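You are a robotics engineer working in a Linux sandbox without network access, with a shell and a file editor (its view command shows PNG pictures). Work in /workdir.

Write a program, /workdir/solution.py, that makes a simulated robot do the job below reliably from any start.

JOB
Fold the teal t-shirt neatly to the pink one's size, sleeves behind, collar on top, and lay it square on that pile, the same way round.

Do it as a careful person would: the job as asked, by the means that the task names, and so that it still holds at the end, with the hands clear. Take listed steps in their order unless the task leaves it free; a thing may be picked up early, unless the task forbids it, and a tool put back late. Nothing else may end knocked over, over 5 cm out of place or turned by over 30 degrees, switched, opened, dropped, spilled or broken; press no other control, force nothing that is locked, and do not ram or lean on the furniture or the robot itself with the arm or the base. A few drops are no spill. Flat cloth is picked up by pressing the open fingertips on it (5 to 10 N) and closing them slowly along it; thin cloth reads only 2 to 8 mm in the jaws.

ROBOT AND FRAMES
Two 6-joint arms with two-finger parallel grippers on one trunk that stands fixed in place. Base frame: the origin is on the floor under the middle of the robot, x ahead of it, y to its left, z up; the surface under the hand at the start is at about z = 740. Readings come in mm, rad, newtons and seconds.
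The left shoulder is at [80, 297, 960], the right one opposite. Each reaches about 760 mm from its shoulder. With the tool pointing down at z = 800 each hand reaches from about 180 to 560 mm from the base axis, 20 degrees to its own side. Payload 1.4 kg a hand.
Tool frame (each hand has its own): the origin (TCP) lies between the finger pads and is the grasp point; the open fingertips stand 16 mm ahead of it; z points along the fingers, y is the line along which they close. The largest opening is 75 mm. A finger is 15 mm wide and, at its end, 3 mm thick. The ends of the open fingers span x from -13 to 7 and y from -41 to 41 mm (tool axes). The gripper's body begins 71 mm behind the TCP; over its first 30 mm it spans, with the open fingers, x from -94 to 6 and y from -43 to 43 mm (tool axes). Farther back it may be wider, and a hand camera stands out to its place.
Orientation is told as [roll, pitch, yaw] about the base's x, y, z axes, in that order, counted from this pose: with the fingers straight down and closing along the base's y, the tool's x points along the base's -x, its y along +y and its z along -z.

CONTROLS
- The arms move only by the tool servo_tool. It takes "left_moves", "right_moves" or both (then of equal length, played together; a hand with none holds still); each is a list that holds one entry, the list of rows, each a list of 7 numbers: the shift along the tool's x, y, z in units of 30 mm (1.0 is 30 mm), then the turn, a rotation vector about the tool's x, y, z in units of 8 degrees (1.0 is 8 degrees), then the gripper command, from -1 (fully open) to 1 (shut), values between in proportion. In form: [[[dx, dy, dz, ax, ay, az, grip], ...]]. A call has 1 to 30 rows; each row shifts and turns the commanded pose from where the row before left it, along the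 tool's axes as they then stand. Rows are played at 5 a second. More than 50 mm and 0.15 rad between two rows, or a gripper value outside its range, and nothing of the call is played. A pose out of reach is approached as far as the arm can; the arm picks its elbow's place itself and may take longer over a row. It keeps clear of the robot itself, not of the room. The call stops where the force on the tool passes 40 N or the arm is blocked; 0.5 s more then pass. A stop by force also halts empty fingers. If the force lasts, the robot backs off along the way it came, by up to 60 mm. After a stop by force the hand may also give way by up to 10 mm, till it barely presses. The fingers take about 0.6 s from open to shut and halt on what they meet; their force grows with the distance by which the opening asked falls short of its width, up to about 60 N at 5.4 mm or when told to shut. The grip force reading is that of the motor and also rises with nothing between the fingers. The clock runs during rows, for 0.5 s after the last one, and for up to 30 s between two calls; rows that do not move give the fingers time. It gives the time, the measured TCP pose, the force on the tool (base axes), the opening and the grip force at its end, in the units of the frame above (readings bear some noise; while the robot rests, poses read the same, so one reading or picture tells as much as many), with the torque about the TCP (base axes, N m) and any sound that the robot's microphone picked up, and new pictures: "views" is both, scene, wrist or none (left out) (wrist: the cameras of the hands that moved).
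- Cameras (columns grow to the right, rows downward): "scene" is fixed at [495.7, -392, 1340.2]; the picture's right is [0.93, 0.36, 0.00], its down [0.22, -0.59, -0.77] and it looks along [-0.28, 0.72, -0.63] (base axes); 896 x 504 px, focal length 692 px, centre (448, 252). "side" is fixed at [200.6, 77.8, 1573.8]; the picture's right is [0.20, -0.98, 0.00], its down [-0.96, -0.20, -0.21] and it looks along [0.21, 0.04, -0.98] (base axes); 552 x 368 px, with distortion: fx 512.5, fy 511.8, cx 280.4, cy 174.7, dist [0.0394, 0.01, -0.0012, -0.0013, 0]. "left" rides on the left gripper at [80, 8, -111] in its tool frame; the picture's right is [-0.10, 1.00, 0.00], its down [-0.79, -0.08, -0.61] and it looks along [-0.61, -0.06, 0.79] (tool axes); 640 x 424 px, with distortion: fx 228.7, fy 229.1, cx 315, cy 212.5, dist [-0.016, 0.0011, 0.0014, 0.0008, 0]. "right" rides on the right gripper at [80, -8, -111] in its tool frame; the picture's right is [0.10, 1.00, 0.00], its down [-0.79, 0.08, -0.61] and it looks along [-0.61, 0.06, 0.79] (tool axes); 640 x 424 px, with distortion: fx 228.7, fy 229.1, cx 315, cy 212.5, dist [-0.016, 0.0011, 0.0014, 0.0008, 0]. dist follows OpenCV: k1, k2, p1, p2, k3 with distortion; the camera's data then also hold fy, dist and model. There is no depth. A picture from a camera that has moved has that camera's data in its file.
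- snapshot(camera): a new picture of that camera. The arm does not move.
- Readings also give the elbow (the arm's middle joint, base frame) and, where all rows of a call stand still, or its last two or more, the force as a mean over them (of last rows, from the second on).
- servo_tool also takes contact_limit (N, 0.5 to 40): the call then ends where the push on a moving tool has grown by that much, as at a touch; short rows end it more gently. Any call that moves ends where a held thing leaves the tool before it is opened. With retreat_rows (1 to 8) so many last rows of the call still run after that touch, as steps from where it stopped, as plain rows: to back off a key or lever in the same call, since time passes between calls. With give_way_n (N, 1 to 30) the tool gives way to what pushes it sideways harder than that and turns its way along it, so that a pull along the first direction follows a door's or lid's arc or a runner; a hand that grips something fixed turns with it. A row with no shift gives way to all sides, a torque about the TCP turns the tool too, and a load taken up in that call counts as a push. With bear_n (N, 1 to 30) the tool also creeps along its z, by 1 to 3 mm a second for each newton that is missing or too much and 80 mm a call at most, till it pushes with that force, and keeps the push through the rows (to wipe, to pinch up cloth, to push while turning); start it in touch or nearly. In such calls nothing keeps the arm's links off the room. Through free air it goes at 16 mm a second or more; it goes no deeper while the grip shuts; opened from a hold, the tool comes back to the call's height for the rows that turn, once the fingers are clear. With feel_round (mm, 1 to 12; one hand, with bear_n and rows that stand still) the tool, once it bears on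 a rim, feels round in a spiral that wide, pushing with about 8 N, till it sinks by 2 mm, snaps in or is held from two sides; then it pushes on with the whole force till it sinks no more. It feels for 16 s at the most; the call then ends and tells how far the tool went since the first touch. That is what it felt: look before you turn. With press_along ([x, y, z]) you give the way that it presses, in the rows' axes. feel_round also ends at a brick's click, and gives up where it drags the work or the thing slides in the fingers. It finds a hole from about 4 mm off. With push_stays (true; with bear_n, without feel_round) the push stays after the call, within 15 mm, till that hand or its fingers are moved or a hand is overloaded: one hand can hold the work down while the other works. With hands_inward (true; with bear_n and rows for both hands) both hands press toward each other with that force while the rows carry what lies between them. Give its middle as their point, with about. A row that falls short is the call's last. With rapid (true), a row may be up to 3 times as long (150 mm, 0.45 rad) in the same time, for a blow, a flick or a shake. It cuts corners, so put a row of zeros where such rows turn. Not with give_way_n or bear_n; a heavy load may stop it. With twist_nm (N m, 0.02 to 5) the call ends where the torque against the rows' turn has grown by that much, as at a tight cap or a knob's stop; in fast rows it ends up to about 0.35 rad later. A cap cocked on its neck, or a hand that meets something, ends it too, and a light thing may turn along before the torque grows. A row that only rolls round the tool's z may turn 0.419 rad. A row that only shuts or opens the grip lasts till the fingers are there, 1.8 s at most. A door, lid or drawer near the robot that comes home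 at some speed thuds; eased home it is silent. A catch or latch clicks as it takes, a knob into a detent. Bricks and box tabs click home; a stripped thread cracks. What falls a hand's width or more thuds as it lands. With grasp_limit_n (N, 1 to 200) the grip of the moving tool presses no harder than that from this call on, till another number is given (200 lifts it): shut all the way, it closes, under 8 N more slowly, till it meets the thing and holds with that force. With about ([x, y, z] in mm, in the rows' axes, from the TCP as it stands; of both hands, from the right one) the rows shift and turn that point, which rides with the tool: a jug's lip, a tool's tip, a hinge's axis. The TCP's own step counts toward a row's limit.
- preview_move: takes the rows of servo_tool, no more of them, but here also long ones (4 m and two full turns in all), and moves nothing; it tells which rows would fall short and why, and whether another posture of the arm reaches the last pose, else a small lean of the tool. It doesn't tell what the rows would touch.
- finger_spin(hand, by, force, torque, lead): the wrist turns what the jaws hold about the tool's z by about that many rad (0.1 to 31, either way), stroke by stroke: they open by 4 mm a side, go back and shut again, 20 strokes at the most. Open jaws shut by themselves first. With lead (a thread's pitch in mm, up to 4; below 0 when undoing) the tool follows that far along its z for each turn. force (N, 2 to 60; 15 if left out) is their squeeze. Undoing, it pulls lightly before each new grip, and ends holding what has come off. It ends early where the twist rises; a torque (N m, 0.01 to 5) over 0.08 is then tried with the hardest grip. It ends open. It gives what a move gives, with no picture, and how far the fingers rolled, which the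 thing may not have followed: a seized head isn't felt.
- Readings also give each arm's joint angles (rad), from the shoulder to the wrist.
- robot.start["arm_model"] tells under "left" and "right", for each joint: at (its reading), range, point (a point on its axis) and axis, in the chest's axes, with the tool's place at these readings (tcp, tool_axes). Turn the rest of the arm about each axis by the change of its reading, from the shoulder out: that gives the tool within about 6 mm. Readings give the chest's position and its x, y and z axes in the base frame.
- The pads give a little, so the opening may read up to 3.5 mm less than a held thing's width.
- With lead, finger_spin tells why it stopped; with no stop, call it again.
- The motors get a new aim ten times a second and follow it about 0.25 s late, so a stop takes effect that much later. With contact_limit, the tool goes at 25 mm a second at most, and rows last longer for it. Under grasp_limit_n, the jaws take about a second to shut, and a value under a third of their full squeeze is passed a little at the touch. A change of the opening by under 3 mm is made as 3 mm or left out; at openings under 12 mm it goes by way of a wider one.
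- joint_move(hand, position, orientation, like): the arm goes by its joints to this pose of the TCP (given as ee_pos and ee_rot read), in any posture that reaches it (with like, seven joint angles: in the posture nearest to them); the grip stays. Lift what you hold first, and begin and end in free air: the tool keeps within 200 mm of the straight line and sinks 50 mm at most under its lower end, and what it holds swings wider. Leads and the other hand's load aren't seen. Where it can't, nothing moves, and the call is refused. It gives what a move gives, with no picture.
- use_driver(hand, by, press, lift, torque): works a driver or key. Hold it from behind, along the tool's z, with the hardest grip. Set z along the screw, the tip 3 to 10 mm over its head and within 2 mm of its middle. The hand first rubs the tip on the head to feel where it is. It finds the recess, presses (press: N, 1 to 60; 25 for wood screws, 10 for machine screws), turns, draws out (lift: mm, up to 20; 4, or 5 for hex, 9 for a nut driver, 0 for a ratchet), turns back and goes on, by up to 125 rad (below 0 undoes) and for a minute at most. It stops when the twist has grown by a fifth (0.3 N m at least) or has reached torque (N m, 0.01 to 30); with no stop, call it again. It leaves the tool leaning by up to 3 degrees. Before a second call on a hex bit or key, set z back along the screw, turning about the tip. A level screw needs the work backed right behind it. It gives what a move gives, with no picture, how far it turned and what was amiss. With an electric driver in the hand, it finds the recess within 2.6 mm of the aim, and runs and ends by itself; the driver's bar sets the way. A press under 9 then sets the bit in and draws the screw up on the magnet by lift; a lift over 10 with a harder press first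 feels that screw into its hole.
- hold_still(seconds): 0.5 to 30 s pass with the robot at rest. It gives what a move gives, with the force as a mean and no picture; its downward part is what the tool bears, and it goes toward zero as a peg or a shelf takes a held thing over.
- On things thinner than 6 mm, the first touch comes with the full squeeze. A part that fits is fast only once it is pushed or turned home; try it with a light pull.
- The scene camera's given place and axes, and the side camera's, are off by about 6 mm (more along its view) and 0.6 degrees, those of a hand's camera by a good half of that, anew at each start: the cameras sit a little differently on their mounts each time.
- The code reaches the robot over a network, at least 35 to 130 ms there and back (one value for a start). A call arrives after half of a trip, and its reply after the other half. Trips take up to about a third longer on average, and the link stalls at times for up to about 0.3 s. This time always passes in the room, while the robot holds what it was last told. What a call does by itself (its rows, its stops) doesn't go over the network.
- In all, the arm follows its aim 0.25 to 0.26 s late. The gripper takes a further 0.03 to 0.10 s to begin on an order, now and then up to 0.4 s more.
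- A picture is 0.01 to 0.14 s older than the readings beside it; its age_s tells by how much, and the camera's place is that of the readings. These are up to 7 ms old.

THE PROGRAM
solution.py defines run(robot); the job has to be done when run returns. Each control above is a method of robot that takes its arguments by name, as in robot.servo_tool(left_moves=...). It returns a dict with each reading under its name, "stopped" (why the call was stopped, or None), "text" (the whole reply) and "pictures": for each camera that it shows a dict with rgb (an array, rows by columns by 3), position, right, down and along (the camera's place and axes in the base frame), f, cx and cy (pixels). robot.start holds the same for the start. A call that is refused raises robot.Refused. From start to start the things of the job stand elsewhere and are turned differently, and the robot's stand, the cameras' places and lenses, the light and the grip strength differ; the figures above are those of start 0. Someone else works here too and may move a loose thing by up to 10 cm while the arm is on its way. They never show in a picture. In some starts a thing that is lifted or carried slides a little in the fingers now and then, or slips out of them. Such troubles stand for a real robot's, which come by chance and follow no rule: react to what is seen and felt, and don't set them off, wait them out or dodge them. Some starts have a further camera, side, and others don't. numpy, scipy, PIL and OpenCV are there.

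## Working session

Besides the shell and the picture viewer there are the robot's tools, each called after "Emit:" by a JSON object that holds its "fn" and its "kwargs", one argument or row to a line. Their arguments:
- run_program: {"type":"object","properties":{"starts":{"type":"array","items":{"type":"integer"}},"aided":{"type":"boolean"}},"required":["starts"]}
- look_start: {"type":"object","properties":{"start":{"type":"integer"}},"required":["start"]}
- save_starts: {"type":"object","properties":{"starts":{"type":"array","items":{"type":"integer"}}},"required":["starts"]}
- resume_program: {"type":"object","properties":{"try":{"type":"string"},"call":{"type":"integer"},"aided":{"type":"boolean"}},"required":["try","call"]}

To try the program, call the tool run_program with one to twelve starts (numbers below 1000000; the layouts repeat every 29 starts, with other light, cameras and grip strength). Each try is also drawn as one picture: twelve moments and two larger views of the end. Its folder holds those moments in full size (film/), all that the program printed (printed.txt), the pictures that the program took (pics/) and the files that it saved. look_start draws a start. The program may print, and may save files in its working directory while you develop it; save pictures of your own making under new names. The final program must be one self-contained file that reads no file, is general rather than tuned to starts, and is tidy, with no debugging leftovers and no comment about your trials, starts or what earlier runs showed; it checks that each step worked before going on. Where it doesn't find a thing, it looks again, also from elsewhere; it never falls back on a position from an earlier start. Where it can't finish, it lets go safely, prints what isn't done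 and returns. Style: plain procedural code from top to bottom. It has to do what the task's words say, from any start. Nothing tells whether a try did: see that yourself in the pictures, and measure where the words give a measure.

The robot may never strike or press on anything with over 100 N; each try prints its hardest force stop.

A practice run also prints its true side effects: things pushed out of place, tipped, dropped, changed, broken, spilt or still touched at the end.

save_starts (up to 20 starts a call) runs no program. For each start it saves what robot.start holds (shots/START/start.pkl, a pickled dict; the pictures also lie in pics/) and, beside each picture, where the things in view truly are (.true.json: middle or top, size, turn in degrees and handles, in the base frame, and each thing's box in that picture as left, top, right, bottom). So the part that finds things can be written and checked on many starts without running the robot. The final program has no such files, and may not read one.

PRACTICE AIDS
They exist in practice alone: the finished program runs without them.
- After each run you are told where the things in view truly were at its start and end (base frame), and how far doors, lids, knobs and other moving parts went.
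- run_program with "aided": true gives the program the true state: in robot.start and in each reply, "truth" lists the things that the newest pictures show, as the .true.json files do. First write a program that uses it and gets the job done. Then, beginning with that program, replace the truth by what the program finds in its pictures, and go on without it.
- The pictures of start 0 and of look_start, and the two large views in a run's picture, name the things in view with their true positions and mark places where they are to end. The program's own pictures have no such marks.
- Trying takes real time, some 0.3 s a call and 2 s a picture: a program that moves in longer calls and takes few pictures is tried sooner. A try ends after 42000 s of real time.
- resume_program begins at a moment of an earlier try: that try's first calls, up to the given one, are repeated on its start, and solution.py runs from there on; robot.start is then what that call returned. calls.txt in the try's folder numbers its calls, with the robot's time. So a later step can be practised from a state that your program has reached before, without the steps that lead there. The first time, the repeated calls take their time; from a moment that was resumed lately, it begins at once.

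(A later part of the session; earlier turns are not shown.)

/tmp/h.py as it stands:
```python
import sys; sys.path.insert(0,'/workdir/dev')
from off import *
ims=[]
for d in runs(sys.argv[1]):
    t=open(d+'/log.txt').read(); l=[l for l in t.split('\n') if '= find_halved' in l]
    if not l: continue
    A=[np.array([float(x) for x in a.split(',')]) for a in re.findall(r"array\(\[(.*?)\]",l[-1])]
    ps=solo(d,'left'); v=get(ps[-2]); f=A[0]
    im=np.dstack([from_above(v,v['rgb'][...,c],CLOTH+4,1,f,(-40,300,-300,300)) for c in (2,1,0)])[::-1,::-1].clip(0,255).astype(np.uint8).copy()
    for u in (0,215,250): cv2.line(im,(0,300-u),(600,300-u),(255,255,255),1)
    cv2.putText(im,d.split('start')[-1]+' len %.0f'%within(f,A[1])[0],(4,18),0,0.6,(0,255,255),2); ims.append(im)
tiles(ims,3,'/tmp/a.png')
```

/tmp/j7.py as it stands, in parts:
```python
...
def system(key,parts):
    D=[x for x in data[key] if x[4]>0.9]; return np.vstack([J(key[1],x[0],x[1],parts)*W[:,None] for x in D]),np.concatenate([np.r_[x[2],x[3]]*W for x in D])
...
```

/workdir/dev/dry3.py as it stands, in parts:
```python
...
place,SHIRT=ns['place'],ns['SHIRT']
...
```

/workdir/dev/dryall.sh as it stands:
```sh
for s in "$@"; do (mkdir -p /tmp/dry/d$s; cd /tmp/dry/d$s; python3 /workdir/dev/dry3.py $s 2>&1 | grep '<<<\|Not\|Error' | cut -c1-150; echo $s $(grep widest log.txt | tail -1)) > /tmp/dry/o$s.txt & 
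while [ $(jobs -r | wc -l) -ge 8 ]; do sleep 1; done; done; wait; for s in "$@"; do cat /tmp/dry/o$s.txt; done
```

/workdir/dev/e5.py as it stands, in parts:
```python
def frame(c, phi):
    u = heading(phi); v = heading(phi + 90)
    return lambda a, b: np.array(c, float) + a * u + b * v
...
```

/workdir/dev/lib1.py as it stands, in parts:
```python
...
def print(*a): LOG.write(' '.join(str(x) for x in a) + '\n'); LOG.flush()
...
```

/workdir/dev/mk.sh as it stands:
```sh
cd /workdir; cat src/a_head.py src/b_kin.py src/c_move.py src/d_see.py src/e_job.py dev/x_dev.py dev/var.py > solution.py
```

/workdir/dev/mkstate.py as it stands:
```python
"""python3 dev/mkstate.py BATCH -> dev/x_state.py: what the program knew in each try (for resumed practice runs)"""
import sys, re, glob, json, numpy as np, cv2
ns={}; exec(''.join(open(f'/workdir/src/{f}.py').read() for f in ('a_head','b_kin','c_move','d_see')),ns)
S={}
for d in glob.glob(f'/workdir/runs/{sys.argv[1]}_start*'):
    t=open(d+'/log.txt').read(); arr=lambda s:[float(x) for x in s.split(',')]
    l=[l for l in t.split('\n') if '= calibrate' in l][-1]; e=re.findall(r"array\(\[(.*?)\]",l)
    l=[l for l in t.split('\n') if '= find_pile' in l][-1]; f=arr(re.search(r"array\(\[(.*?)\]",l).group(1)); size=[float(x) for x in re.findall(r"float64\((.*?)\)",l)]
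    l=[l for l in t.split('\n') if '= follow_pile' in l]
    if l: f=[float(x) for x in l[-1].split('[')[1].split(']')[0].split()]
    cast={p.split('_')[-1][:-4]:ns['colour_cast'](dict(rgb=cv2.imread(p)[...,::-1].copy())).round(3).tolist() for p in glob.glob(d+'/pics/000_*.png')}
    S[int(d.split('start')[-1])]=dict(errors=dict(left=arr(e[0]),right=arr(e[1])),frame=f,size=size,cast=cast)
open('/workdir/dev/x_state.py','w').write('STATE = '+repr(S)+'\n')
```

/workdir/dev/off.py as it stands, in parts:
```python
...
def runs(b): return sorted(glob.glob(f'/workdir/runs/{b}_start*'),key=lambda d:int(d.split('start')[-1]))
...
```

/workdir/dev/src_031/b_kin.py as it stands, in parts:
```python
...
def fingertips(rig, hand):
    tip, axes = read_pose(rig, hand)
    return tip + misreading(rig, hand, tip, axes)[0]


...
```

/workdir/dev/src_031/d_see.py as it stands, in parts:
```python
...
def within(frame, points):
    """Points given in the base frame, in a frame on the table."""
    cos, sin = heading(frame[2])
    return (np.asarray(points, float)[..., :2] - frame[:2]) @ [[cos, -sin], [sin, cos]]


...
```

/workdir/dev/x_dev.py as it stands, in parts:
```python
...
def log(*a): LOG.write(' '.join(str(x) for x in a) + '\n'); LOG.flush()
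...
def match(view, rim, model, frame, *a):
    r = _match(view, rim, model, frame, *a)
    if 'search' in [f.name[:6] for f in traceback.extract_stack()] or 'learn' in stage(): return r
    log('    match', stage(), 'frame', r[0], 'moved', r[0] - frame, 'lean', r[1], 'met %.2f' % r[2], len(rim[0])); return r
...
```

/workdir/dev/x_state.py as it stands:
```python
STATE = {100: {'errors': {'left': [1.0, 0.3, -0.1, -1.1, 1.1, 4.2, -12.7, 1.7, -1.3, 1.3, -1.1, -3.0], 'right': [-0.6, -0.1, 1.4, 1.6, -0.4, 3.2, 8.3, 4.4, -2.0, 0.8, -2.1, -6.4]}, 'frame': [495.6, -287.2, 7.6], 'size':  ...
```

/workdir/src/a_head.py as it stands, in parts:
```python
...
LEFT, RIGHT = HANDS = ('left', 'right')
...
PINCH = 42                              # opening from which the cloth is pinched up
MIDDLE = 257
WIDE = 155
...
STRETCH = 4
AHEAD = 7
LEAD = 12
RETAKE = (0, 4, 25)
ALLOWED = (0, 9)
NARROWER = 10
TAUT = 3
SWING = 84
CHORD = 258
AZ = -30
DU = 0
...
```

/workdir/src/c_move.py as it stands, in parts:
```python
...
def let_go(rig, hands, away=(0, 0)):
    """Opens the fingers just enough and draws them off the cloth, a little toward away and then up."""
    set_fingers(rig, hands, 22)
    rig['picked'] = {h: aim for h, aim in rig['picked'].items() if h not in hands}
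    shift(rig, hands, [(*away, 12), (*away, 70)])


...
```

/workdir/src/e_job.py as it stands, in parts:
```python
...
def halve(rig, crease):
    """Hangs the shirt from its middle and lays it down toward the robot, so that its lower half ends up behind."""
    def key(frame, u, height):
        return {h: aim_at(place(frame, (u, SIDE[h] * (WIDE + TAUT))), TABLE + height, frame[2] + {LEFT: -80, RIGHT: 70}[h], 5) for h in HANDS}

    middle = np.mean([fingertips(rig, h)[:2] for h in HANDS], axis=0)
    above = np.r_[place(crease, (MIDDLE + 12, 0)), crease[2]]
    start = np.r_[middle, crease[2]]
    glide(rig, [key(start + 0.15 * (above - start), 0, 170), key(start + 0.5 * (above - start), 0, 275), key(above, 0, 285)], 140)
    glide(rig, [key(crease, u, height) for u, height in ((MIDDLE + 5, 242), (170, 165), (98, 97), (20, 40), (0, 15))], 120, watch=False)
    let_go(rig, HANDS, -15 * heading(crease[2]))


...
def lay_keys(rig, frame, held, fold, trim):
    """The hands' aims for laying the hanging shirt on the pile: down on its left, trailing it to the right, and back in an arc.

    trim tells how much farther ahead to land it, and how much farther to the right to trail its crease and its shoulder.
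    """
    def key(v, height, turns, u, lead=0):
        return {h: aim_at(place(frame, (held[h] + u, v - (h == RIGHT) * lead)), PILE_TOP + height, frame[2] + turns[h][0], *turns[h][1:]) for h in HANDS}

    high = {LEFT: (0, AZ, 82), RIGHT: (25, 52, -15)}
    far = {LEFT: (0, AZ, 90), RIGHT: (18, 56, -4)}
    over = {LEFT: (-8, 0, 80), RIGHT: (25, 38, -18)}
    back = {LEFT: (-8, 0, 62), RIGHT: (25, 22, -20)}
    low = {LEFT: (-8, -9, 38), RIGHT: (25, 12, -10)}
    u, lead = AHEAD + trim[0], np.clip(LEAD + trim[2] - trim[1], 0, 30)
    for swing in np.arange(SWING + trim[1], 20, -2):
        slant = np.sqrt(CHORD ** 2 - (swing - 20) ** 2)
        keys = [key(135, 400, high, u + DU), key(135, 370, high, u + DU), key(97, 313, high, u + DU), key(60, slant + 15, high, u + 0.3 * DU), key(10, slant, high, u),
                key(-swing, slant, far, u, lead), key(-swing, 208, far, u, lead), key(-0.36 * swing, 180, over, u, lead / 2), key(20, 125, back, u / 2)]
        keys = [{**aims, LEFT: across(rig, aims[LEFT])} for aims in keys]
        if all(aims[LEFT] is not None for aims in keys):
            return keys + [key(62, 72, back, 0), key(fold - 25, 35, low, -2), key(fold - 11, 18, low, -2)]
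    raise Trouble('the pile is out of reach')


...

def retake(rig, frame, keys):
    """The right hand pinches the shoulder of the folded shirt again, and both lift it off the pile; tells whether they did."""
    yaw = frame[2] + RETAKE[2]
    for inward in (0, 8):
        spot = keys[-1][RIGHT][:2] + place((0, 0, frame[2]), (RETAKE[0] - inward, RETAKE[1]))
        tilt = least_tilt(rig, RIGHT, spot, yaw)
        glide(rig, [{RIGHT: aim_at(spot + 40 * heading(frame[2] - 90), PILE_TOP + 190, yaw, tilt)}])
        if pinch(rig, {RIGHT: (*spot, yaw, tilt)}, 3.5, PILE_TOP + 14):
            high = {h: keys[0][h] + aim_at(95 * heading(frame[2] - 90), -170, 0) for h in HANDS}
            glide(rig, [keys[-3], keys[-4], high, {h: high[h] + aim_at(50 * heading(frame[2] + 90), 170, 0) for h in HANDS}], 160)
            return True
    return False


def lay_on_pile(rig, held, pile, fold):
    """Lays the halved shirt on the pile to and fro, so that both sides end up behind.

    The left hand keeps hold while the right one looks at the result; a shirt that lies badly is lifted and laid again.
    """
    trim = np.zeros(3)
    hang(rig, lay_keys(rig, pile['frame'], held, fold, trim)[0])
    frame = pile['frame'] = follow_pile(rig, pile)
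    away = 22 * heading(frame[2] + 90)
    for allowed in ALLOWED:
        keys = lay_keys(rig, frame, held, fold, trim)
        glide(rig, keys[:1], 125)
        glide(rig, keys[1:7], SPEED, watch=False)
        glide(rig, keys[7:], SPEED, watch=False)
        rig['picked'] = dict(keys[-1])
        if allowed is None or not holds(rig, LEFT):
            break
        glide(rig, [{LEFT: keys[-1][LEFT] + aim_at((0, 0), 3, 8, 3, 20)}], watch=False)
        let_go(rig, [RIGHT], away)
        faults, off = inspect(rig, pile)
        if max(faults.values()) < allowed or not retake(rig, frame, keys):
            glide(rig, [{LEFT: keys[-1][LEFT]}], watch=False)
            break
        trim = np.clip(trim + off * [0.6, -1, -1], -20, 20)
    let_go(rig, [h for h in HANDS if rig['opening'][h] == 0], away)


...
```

View /tmp/a.png

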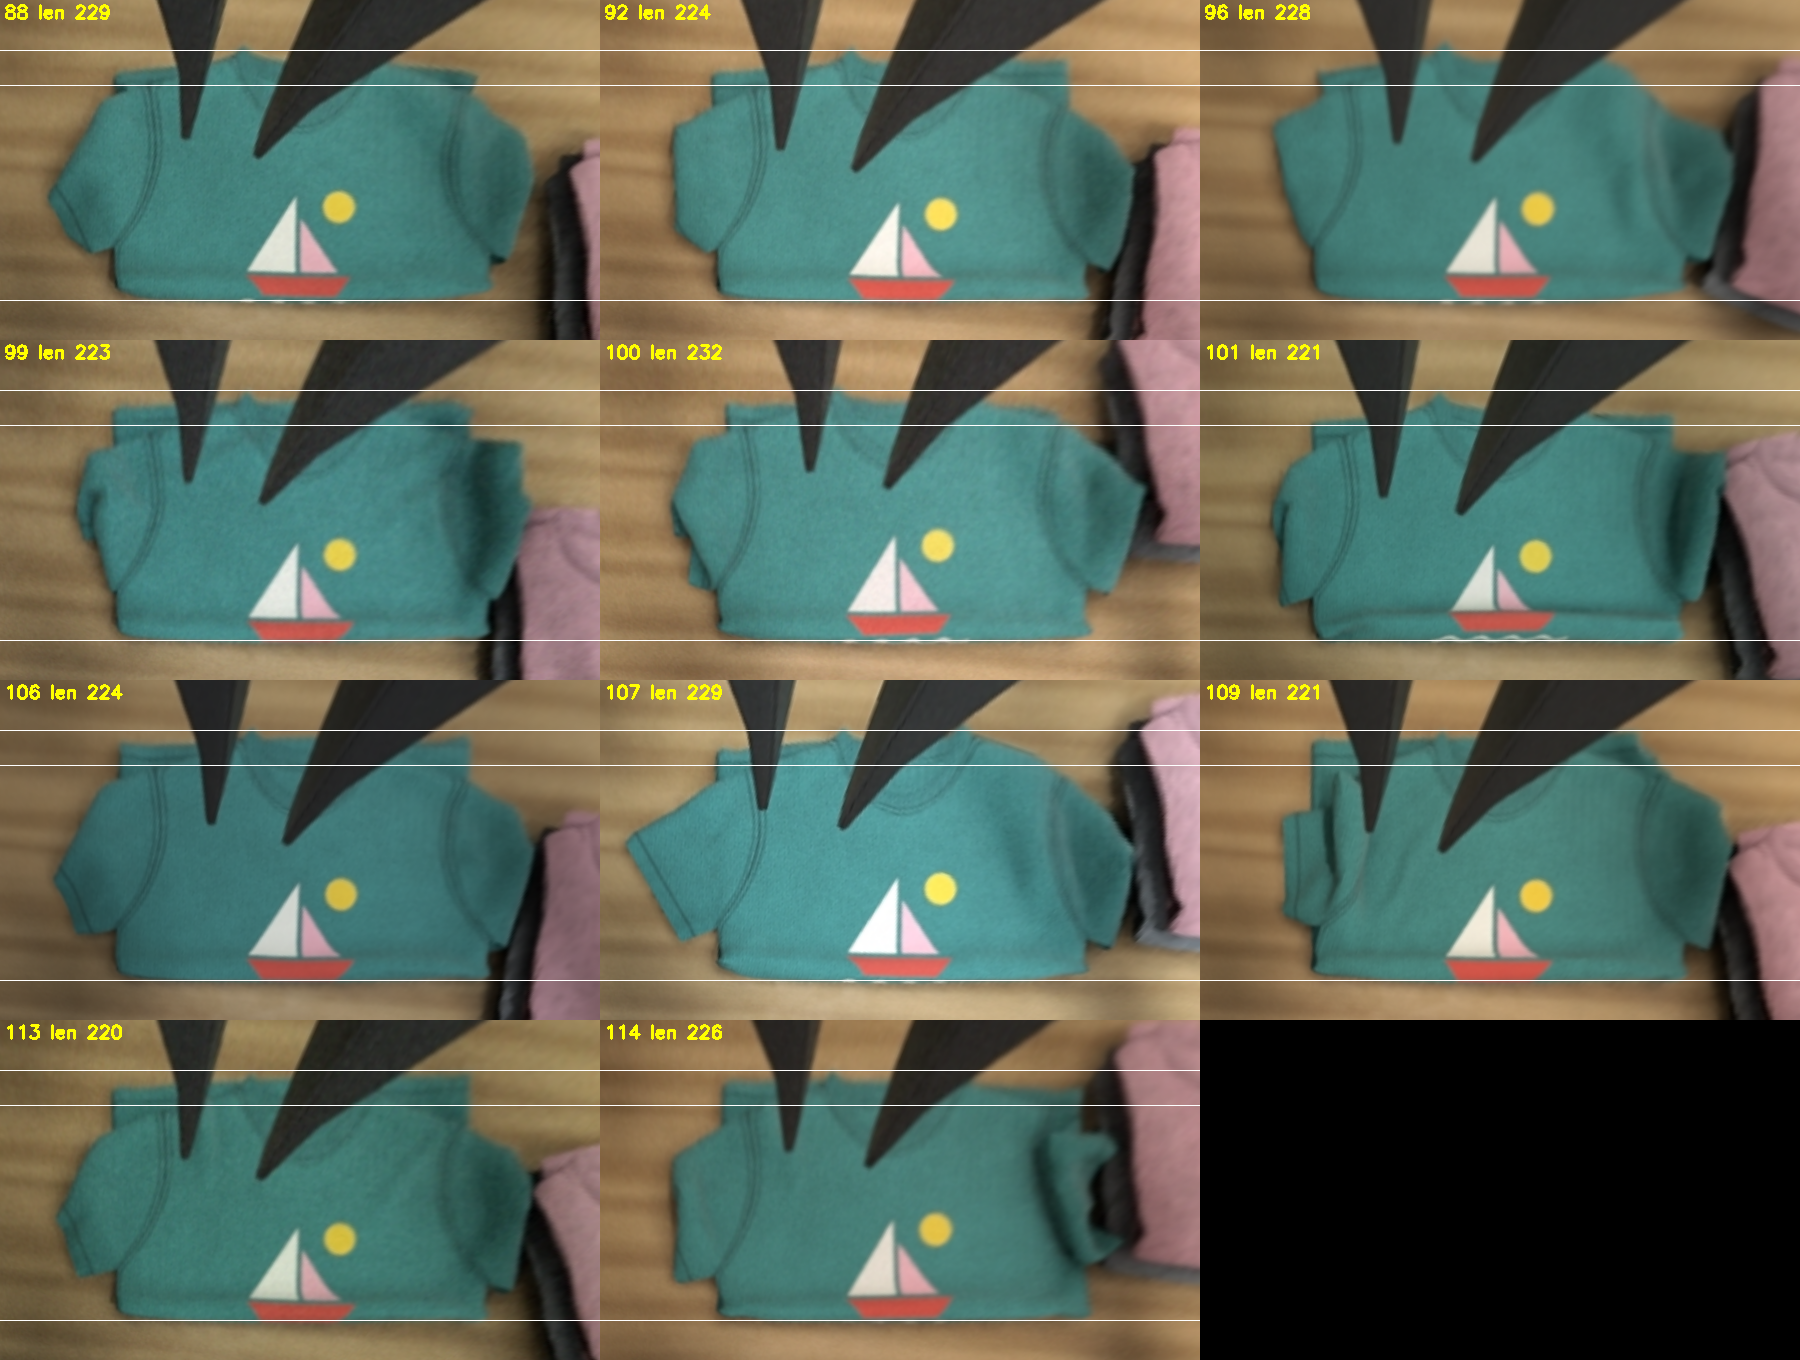

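```bash
cd /workdir; cat > /tmp/g.py <<'E'
import sys; sys.path.insert(0,'/workdir/dev')
from off import *
exec(open('/workdir/dev/x_state.py').read())
for d in runs(sys.argv[1]):
    s=int(d.split('start')[-1])
    if s not in STATE: continue
    f=np.array(STATE[s]['frame']); o=[]
    for l in open(d+'/log.txt'):
        m=re.match(r'\s*\d+ (lay_on_pile\S*)\s+t=\S+ ([lr]) \[(.*?)\].* w (\S+)',l)
        if m and ('let_go/set' in m[1] or 'pinch/bear' in m[1]):
            p=np.array(m[3].split(),float); o.append('%s%s %d %d %d'%(m[2],'B' if 'bear' in m[1] else '',*within(f,p),p[2]-781))
        if "grips {'right'" in l and o: o.append('aim %d %d'%tuple(within(f,np.array(re.search(r'\[(.*?)\]',l)[1].split(','),float))))
    print(s,' | '.join(o))
E
python3 /tmp/g.py 032; grep -h "take_side\|halve " runs/032_start101/log.txt runs/032_start92/log.txt | grep -v match | cut -c1-130 | head -50 | grep "halve \|bear\|= take"
```

```text
88 r 86 81 18 | aim 80 94 | rB 77 94 6 | rB 76 94 -1 | r 87 83 17 | l -117 95 15
90 
92 r 81 85 20 | aim 78 94 | rB 74 93 8 | rB 78 86 1 | r 80 83 16 | l -112 94 18
96 r 95 83 22 | aim 80 94 | rB 78 94 7 | rB 79 89 4 | r 96 80 21 | l -120 88 21
99 r 80 85 17 | aim 77 94 | rB 76 96 7 | rB 77 91 3 | r 82 85 17 | l -112 91 19
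100 r 81 83 15 | aim 71 96 | rB 64 97 3 | rB 68 92 1 | r 77 83 18 | l -120 95 18
101 r 80 81 20 | aim 76 95 | rB 75 95 7 | rB 78 86 7 | r 81 83 17 | l -113 93 18
106 r 82 84 20 | aim 78 93 | rB 75 92 6 | rB 75 89 -1 | r 82 83 18 | l -112 91 17
107 r 90 77 21 | aim 80 95 | rB 75 98 5 | rB 79 91 0 | r 87 81 18 | l -119 97 15
109 r 78 89 19 | aim 76 95 | rB 73 96 7 | rB 76 89 0 | r 80 87 17 | l -110 94 19
113 r 83 84 18 | aim 76 95 | rB 73 96 6
114 r 91 79 19 | aim 79 94 | rB 71 95 7 | rB 74 91 3 | r 95 78 24 | l -117 90 12
 48 halve                      t=77.2 l [ 563.8  155.  1028.5] [ 25. -18. -86.] F [ 7. -3.  4.] w 3.7 33.1 
 48 halve                      t=77.2 r [ 563.7 -156.4 1016.4] [-22. -20.  76.] F [7. 4. 3.] w 3.3 29.8 
 49 halve                      t=81.5 l [309.9 155.6 754.3] [  3.  -9. -80.] F [ 1. -1.  1.] w 3.7 32.8 
 49 halve                      t=81.5 r [ 309.1 -155.   756.6] [-3. -9. 70.] F [1. 0. 0.] w 3.0 50.3 
 58 take_side/pinch/bear       t=92.8 l [299.4 108.4 740.2] [-2. -6. -8.] F [ 0. -0.  7.] w 41.4 0.3 
 59 take_side/pinch/bear       t=96.2 l [299.8 112.  739.8] [-2. -7. -8.] F [ 0. -0.  9.] w 3.0 49.9 
 70 take_side/pinch/bear       t=109.1 r [475.8 121.9 747. ] [  2. -31.  25.] F [6. 6. 2.] w 41.8 0.1 
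 71 take_side/pinch/bear       t=111.8 r [476.9 120.5 745.4] [  4. -35.  23.] F [1. 1. 7.] w 5.2 39.7 
  = take_side {'left': np.float64(-107.5508278645123), 'right': np.float64(78.5508278645123)} 
 48 halve                      t=76.9 l [ 562.8  143.1 1024.6] [ 24. -16. -90.] F [-7.  2. -4.] w 3.4 58.2 
 48 halve                      t=76.9 r [ 562.7 -162.7 1025.7] [-22. -19.  77.] F [-5. -1. -4.] w 3.1 58.1 
 49 halve                      t=81.2 l [308.1 148.  755. ] [  2.  -8. -86.] F [0. 0. 1.] w 3.4 58.2 
 49 halve                      t=81.2 r [ 311.6 -163.9  755.7] [-0. -7. 72.] F [-0. -1.  1.] w 2.9 57.7 
 58 take_side/pinch/bear       t=97.2 l [285.4 100.1 741.9] [ -1.  -5. -10.] F [0. 0. 6.] w 42.2 0.2 
 59 take_side/pinch/bear       t=101.0 l [285.4 101.6 741.6] [ -2.  -6. -10.] F [ 1. -0.  8.] w 4.2 57.5 
 70 take_side/pinch/bear       t=114.4 r [480.3 114.7 745.9] [ -0. -26.  31.] F [0. 1. 4.] w 42.0 0.0 
 71 take_side/pinch/bear       t=117.2 r [482.5 114.9 746.6] [  1. -31.  30.] F [4. 5. 5.] w 5.9 39.0 
  = take_side {'left': np.float64(-108.9702233676908), 'right': np.float64(79.9702233676908)} 
```

```bash
cd /workdir; cat > /tmp/g2.py <<'E'
import sys,os; sys.path.insert(0,'/workdir/dev')
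from off import *
for b in sys.argv[1:]:
  os.system('python3 dev/mkstate.py '+b); exec(open('/workdir/dev/x_state.py').read())
  for d in runs(b):
    s=int(d.split('start')[-1])
    if s not in STATE: continue
    f=np.array(STATE[s]['frame']); o=[]; on=0
    for l in open(d+'/log.txt'):
        if 'follow_pile [' in l: on=1
        if on and 'widest' in l: o.append('sw '+l.split()[2]+' tilt '+l.split(',')[5])
        m=re.match(r'\s*\d+ (lay_on_pile)\s+t=\S+ ([lr]) \[(.*?)\].* w (\S+)',l)
        if on and m:
            p=np.array(m[3].split(),float)
            if 150<p[2]-781<260: o.append('%s %d %d %d'%(m[2],*within(f,p),p[2]-781))
        if 'inspect i' in l: o.append(l.split(']')[1]+']')
    print(b,s,s%29,' | '.join(o))
E
python3 /tmp/g2.py 031 032
```

```text
031 1 1 sw -52.0 tilt  -20 | l -106 -57 215 | r 82 -46 207
031 12 12 sw -96.0 tilt  -24 | l -108 -100 211 | r 73 -94 207
031 13 13 sw -82.0 tilt  10 | l -107 -83 208 | r 80 -79 208
031 27 27 sw -84.0 tilt  10 | l -108 -90 224 | r 82 -81 213
031 28 28 sw -96.0 tilt  -6 | l -102 -94 214 | r 81 -91 206
031 34 5 sw -92.0 tilt  -10 | l -108 -93 212 | r 81 -88 208
031 35 6 sw -96.0 tilt  -12 | l -111 -96 217 | r 81 -95 209
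031 38 9 sw -96.0 tilt  -8 | l -109 -99 211 | r 75 -94 208
031 43 14 sw -96.0 tilt  -12 | l -108 -100 214 | r 84 -92 207
031 44 15 sw -96.0 tilt  -18 | l -110 -101 213 | r 77 -93 205
031 56 27 sw -78.0 tilt  10 | l -108 -81 209 | r 78 -73 205
031 67 9 sw -96.0 tilt  -10 | l -113 -100 213 | r 81 -93 207
032 88 1 sw -58.0 tilt  -18 | l -98 -61 215 | r 90 -63 205 |  [ 15.3  -5.7 -12.1] | sw -62.0 tilt  -14 | l -93 -61 216 | r 101 -76 211 |  [17.3 23.6 11.8]
032 90 3 
032 92 5 sw -84.0 tilt  -10 | l -103 -87 209 | r 87 -92 207 |  [-8.1  8.6  7.4] | sw -75.0 tilt  -14 | l -104 -74 215 | r 84 -84 211 |  [-13.4  12.6  10.7]
032 96 9 sw -84.0 tilt  -10 | l -106 -85 214 | r 87 -90 206 |  [ -9.  -14.3  -5.2] | sw -98.0 tilt  -8 | l -105 -97 221 | r 84 -94 203 |  [-11.4  17.6   4.4]
032 99 12 sw -84.0 tilt  -28 | l -100 -87 219 | r 88 -93 208 |  [-3.9 -1.1  3.4] | sw -85.0 tilt  -28 | l -100 -85 218 | r 87 -87 207 |  [-3.6 12.7 12.8]
032 100 13 sw -78.0 tilt  10 | l -104 -77 211 | r 83 -86 205 |  [ -3.9 -21.7  -7.6] | sw -78.0 tilt  10 | l -104 -75 217 | r 81 -73 207 |  [ -3.9 -15.3 -17.6]
032 101 14 sw -84.0 tilt  -14 | l -95 -90 212 | r 90 -89 207 |  [ -4.  -13.4  -0.8] | sw -97.0 tilt  -10 | l -96 -100 214 | r 88 -95 209 |  [-8.6  4.3  5.7]
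032 106 19 sw -84.0 tilt  -28 | l -103 -85 211 | r 87 -90 207 |  [ 9.7  9.6 12.5] | sw -74.0 tilt  -30 | l -94 -74 218 | r 95 -75 208 |  [ 9.  15.1  2.9]
032 107 20 sw -64.0 tilt  10 | l -99 -61 213 | r 92 -68 204 |  [-15.9 -25.6 -19.7] | sw -68.0 tilt  10 | l -108 -65 215 | r 83 -73 204 |  [ -9.3   1.3 -11. ]
032 109 22 sw -64.0 tilt  -20 | l -101 -70 213 | r 86 -74 207 |  [ 14.5 -14.3  -3.8] | sw -66.0 tilt  -18 | l -90 -71 213 | r 94 -64 210 |  [-7.1  2.6 -0.3]
032 113 26 sw -84.0 tilt  6 | l -91 -87 217 | r 90 -91 208 |  [-20.9  -3.   -0.6]
032 114 27 sw -76.0 tilt  10 | l -100 -80 204 | r 88 -83 208 |  [ -2.8 -20.2 -10.9] | sw -78.0 tilt  10 | l -98 -76 212 | r 87 -75 204 |  [-10.9  -0.2  -2.8]
```

```bash
cd /workdir; python3 /tmp/h.py 031; for d in runs/031_start* runs/032_start*; do echo $d $(grep -h "take_side/pinch/shift" $d/log.txt | awk '{for(i=1;i<=NF;i++) if($i=="w") printf "%s:%s ", $4, $(i+1)}'); done
```

```text
runs/031_start1 l:3.3 r:4.4
runs/031_start12 l:5.1 r:4.5
runs/031_start13 l:2.7 r:5.4
runs/031_start27 l:3.9 r:7.2
runs/031_start28 l:3.6 r:5.0
runs/031_start34 l:5.2 r:5.2
runs/031_start35 l:3.3 r:4.8
runs/031_start38 l:3.2 r:4.1
runs/031_start43 l:3.9 r:4.2
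runs/031_start44 l:4.1 r:5.4
runs/031_start56 l:3.6 r:4.6
runs/031_start67 l:3.0 r:3.8
runs/032_start100 l:2.8 r:3.0 r:22.0 r:5.6
runs/032_start101 l:3.0 r:5.2
runs/032_start106 l:4.4 r:3.8
runs/032_start107 l:4.8 r:5.3
runs/032_start109 l:4.5 r:3.9
runs/032_start113 l:4.4 r:5.2
runs/032_start114 l:3.9 r:5.2
runs/032_start88 l:4.5 r:3.9
runs/032_start90
runs/032_start92 l:3.8 r:5.7
runs/032_start96 l:4.5 r:5.7
runs/032_start99 l:4.4 r:5.2
```

View /tmp/a.png

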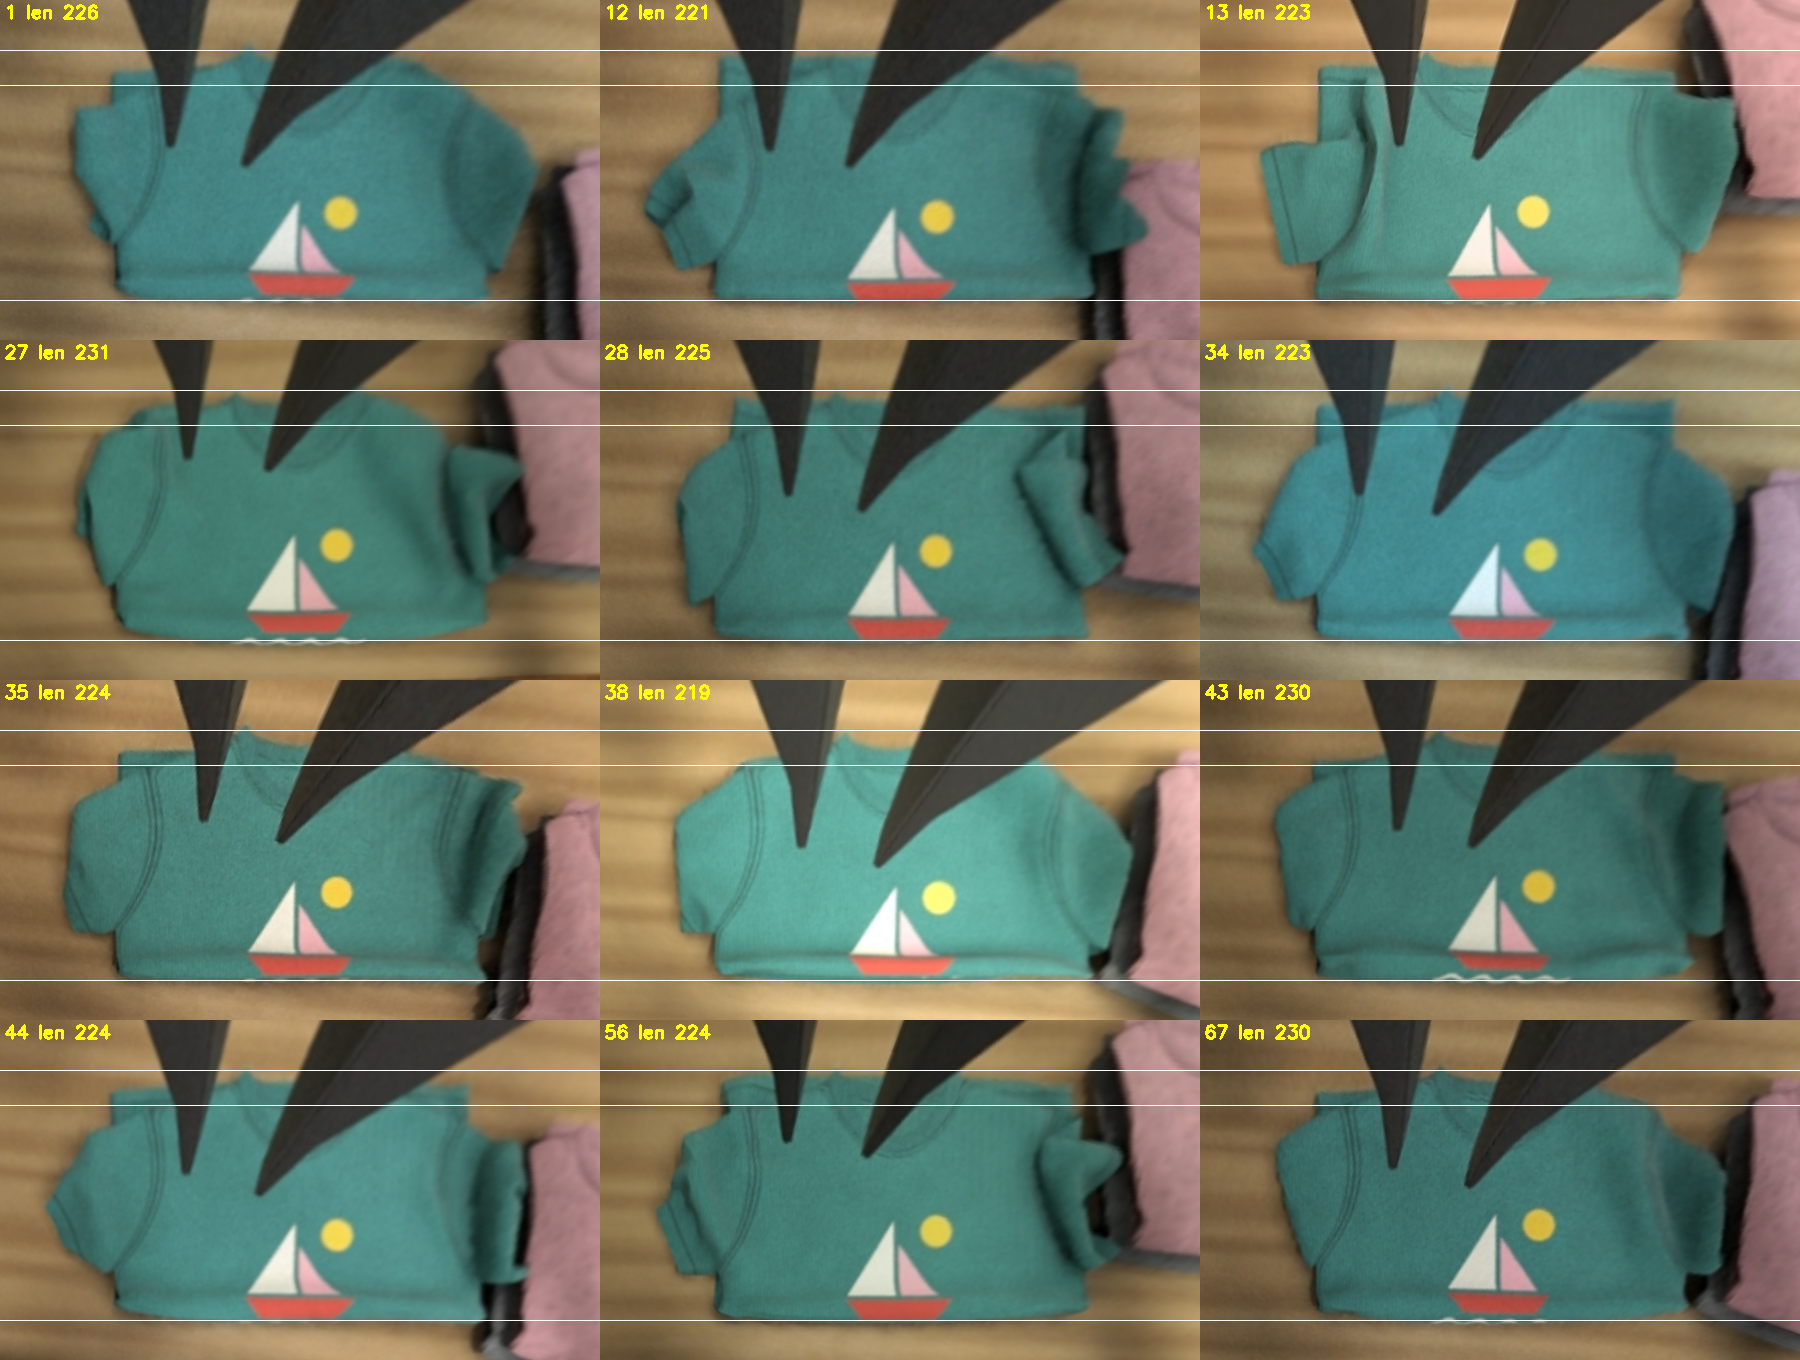

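```bash
cd /workdir; python3 - <<'E'
p='src/e_job.py'; s=open(p).read()
s=s.replace("((MIDDLE + 5, 242), (170, 165)","((MIDDLE + 5, MIDDLE - 15), (172, 167)").replace("key(above, 0, 285)]","key(above, 0, MIDDLE + 28)]")
s=s.replace('''        slant = np.sqrt(CHORD ** 2 - (swing - 20) ** 2)
''','''        slant = TRAIL + min(0.8 * (SWING + trim[1] - swing), 22)
''').replace("key(60, slant + 15, high, u + 0.3 * DU), key(10, slant, high, u),","key(60, TRAIL + 15, high, u), key(10, TRAIL, high, u),").replace("u + DU","u")
s=s.replace("key(20, 125, back, u / 2)]","key(20, 125, back, (u - 4) / 2)]").replace("[key(62, 72, back, 0), key(fold - 25, 35, low, -2), key(fold - 11, 18, low, -2)]","[key(62, 72, back, -4), key(fold - 28, 35, low, -5), key(fold - 14, 18, low, -5)]")
s=s.replace('''def retake(rig, frame, keys):
    """The right hand pinches the shoulder of the folded shirt again, and both lift it off the pile; tells whether they did."""
    yaw = frame[2] + RETAKE[2]
    for inward in (0, 8):
        spot = keys[-1][RIGHT][:2] + place((0, 0, frame[2]), (RETAKE[0] - inward, RETAKE[1]))
''','''def retake(rig, frame, keys, shoulder):
    """The right hand pinches the shoulder again where it let go, and both lift the shirt off the pile; tells whether they did."""
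    yaw = frame[2] + 25
    for step in ((2, 18), (-4, 10)):
        spot = place((*shoulder, frame[2]), step)
''').replace("        let_go(rig, [RIGHT], away)\n","        shoulder = fingertips(rig, RIGHT)[:2]\n        let_go(rig, [RIGHT], away)\n").replace("retake(rig, frame, keys):\n            glide","retake(rig, frame, keys, shoulder):\n            glide")
s=s.replace("trim = np.clip(trim + off * [0.6, -1, -1], -20, 20)","trim = np.clip(trim + off * [0.6, -1, -1] - [0, 5, 5], -22, 22)")
open(p,'w').write(s)
E
sed -i '/^RETAKE/d; /^DU = /d; s/^CHORD = 258/TRAIL = 250/; s/^ALLOWED = .*/ALLOWED = (0.88, 1.0, None)/; s/^AHEAD = 7/AHEAD = 3/; s/^NARROWER = 10/NARROWER = 6/; s/^MIDDLE = 257/MIDDLE = 261/' src/a_head.py; bash dev/mk.sh; bash dev/dryall.sh 1 2 13 20 22 26 27 3 7 17 25 16 12 | cut -c1-110 | head -30; cat /tmp/dry/d1/log.txt | grep inspect\ i
```

```text
1 = widest_swing -60.0 [-30, -30, -30, -30, -30, -14, -16, 0, 0] trim [0. 0. 0.]
2 = widest_swing -78.0 [-30, -30, -30, -30, -30, -8, -10, 0, 0] trim [0. 0. 0.]
13 = widest_swing -84.0 [-24, -28, -28, -26, -16, 10, 8, 0, 0] trim [0. 0. 0.]
20 = widest_swing -68.0 [-26, -30, -30, -28, -16, 10, 6, 0, 0] trim [0. 0. 0.]
22 = widest_swing -72.0 [-30, -30, -30, -30, -30, -16, -18, -6, -2] trim [0. 0. 0.]
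26 = widest_swing -84.0 [-30, -30, -30, -30, -30, -2, -4, -2, -2] trim [0. 0. 0.]
27 = widest_swing -84.0 [-22, -26, -28, -26, -18, 6, 4, 0, 0] trim [0. 0. 0.]
3 = widest_swing -84.0 [-20, -22, -26, -28, -24, -10, -12, 0, 0] trim [0. 0. 0.]
7 = widest_swing -84.0 [-30, -30, -30, -30, -20, 10, 6, 0, 0] trim [0. 0. 0.]
17 = widest_swing -84.0 [-10, -14, -16, -18, -12, 4, 2, 0, 0] trim [0. 0. 0.]
25 = widest_swing -84.0 [-12, -16, -18, -18, -10, 10, 8, 4, 2] trim [0. 0. 0.]
16 = widest_swing -84.0 [-30, -30, -30, -30, -30, -22, -22, 0, 0] trim [0. 0. 0.]
12 lay_on_pile                  rows 16 gap 41@15 margin {'l': 0.33, 'r': 0.61} body {'l': -11, 'r': 99} wall 
12 lay_on_pile                  rows 4 gap 47@0 margin {'l': 0.75} body {'l': -12} wall 132 lean {'l': 54} <<<
12 lay_on_pile                  rows 4 gap 142@3 margin {'l': 0.81} body {'l': -12} wall 132 lean {'l': 39} <<
12 = widest_swing -84.0 [-30, -30, -30, -30, -30, -28, -30, 0, 0] trim [0. 0. 0.]
  = inspect i1 [0.32, 0.2, 0.0, 0.0, 0.07, 0.0] [-3. -3.  2.]
```

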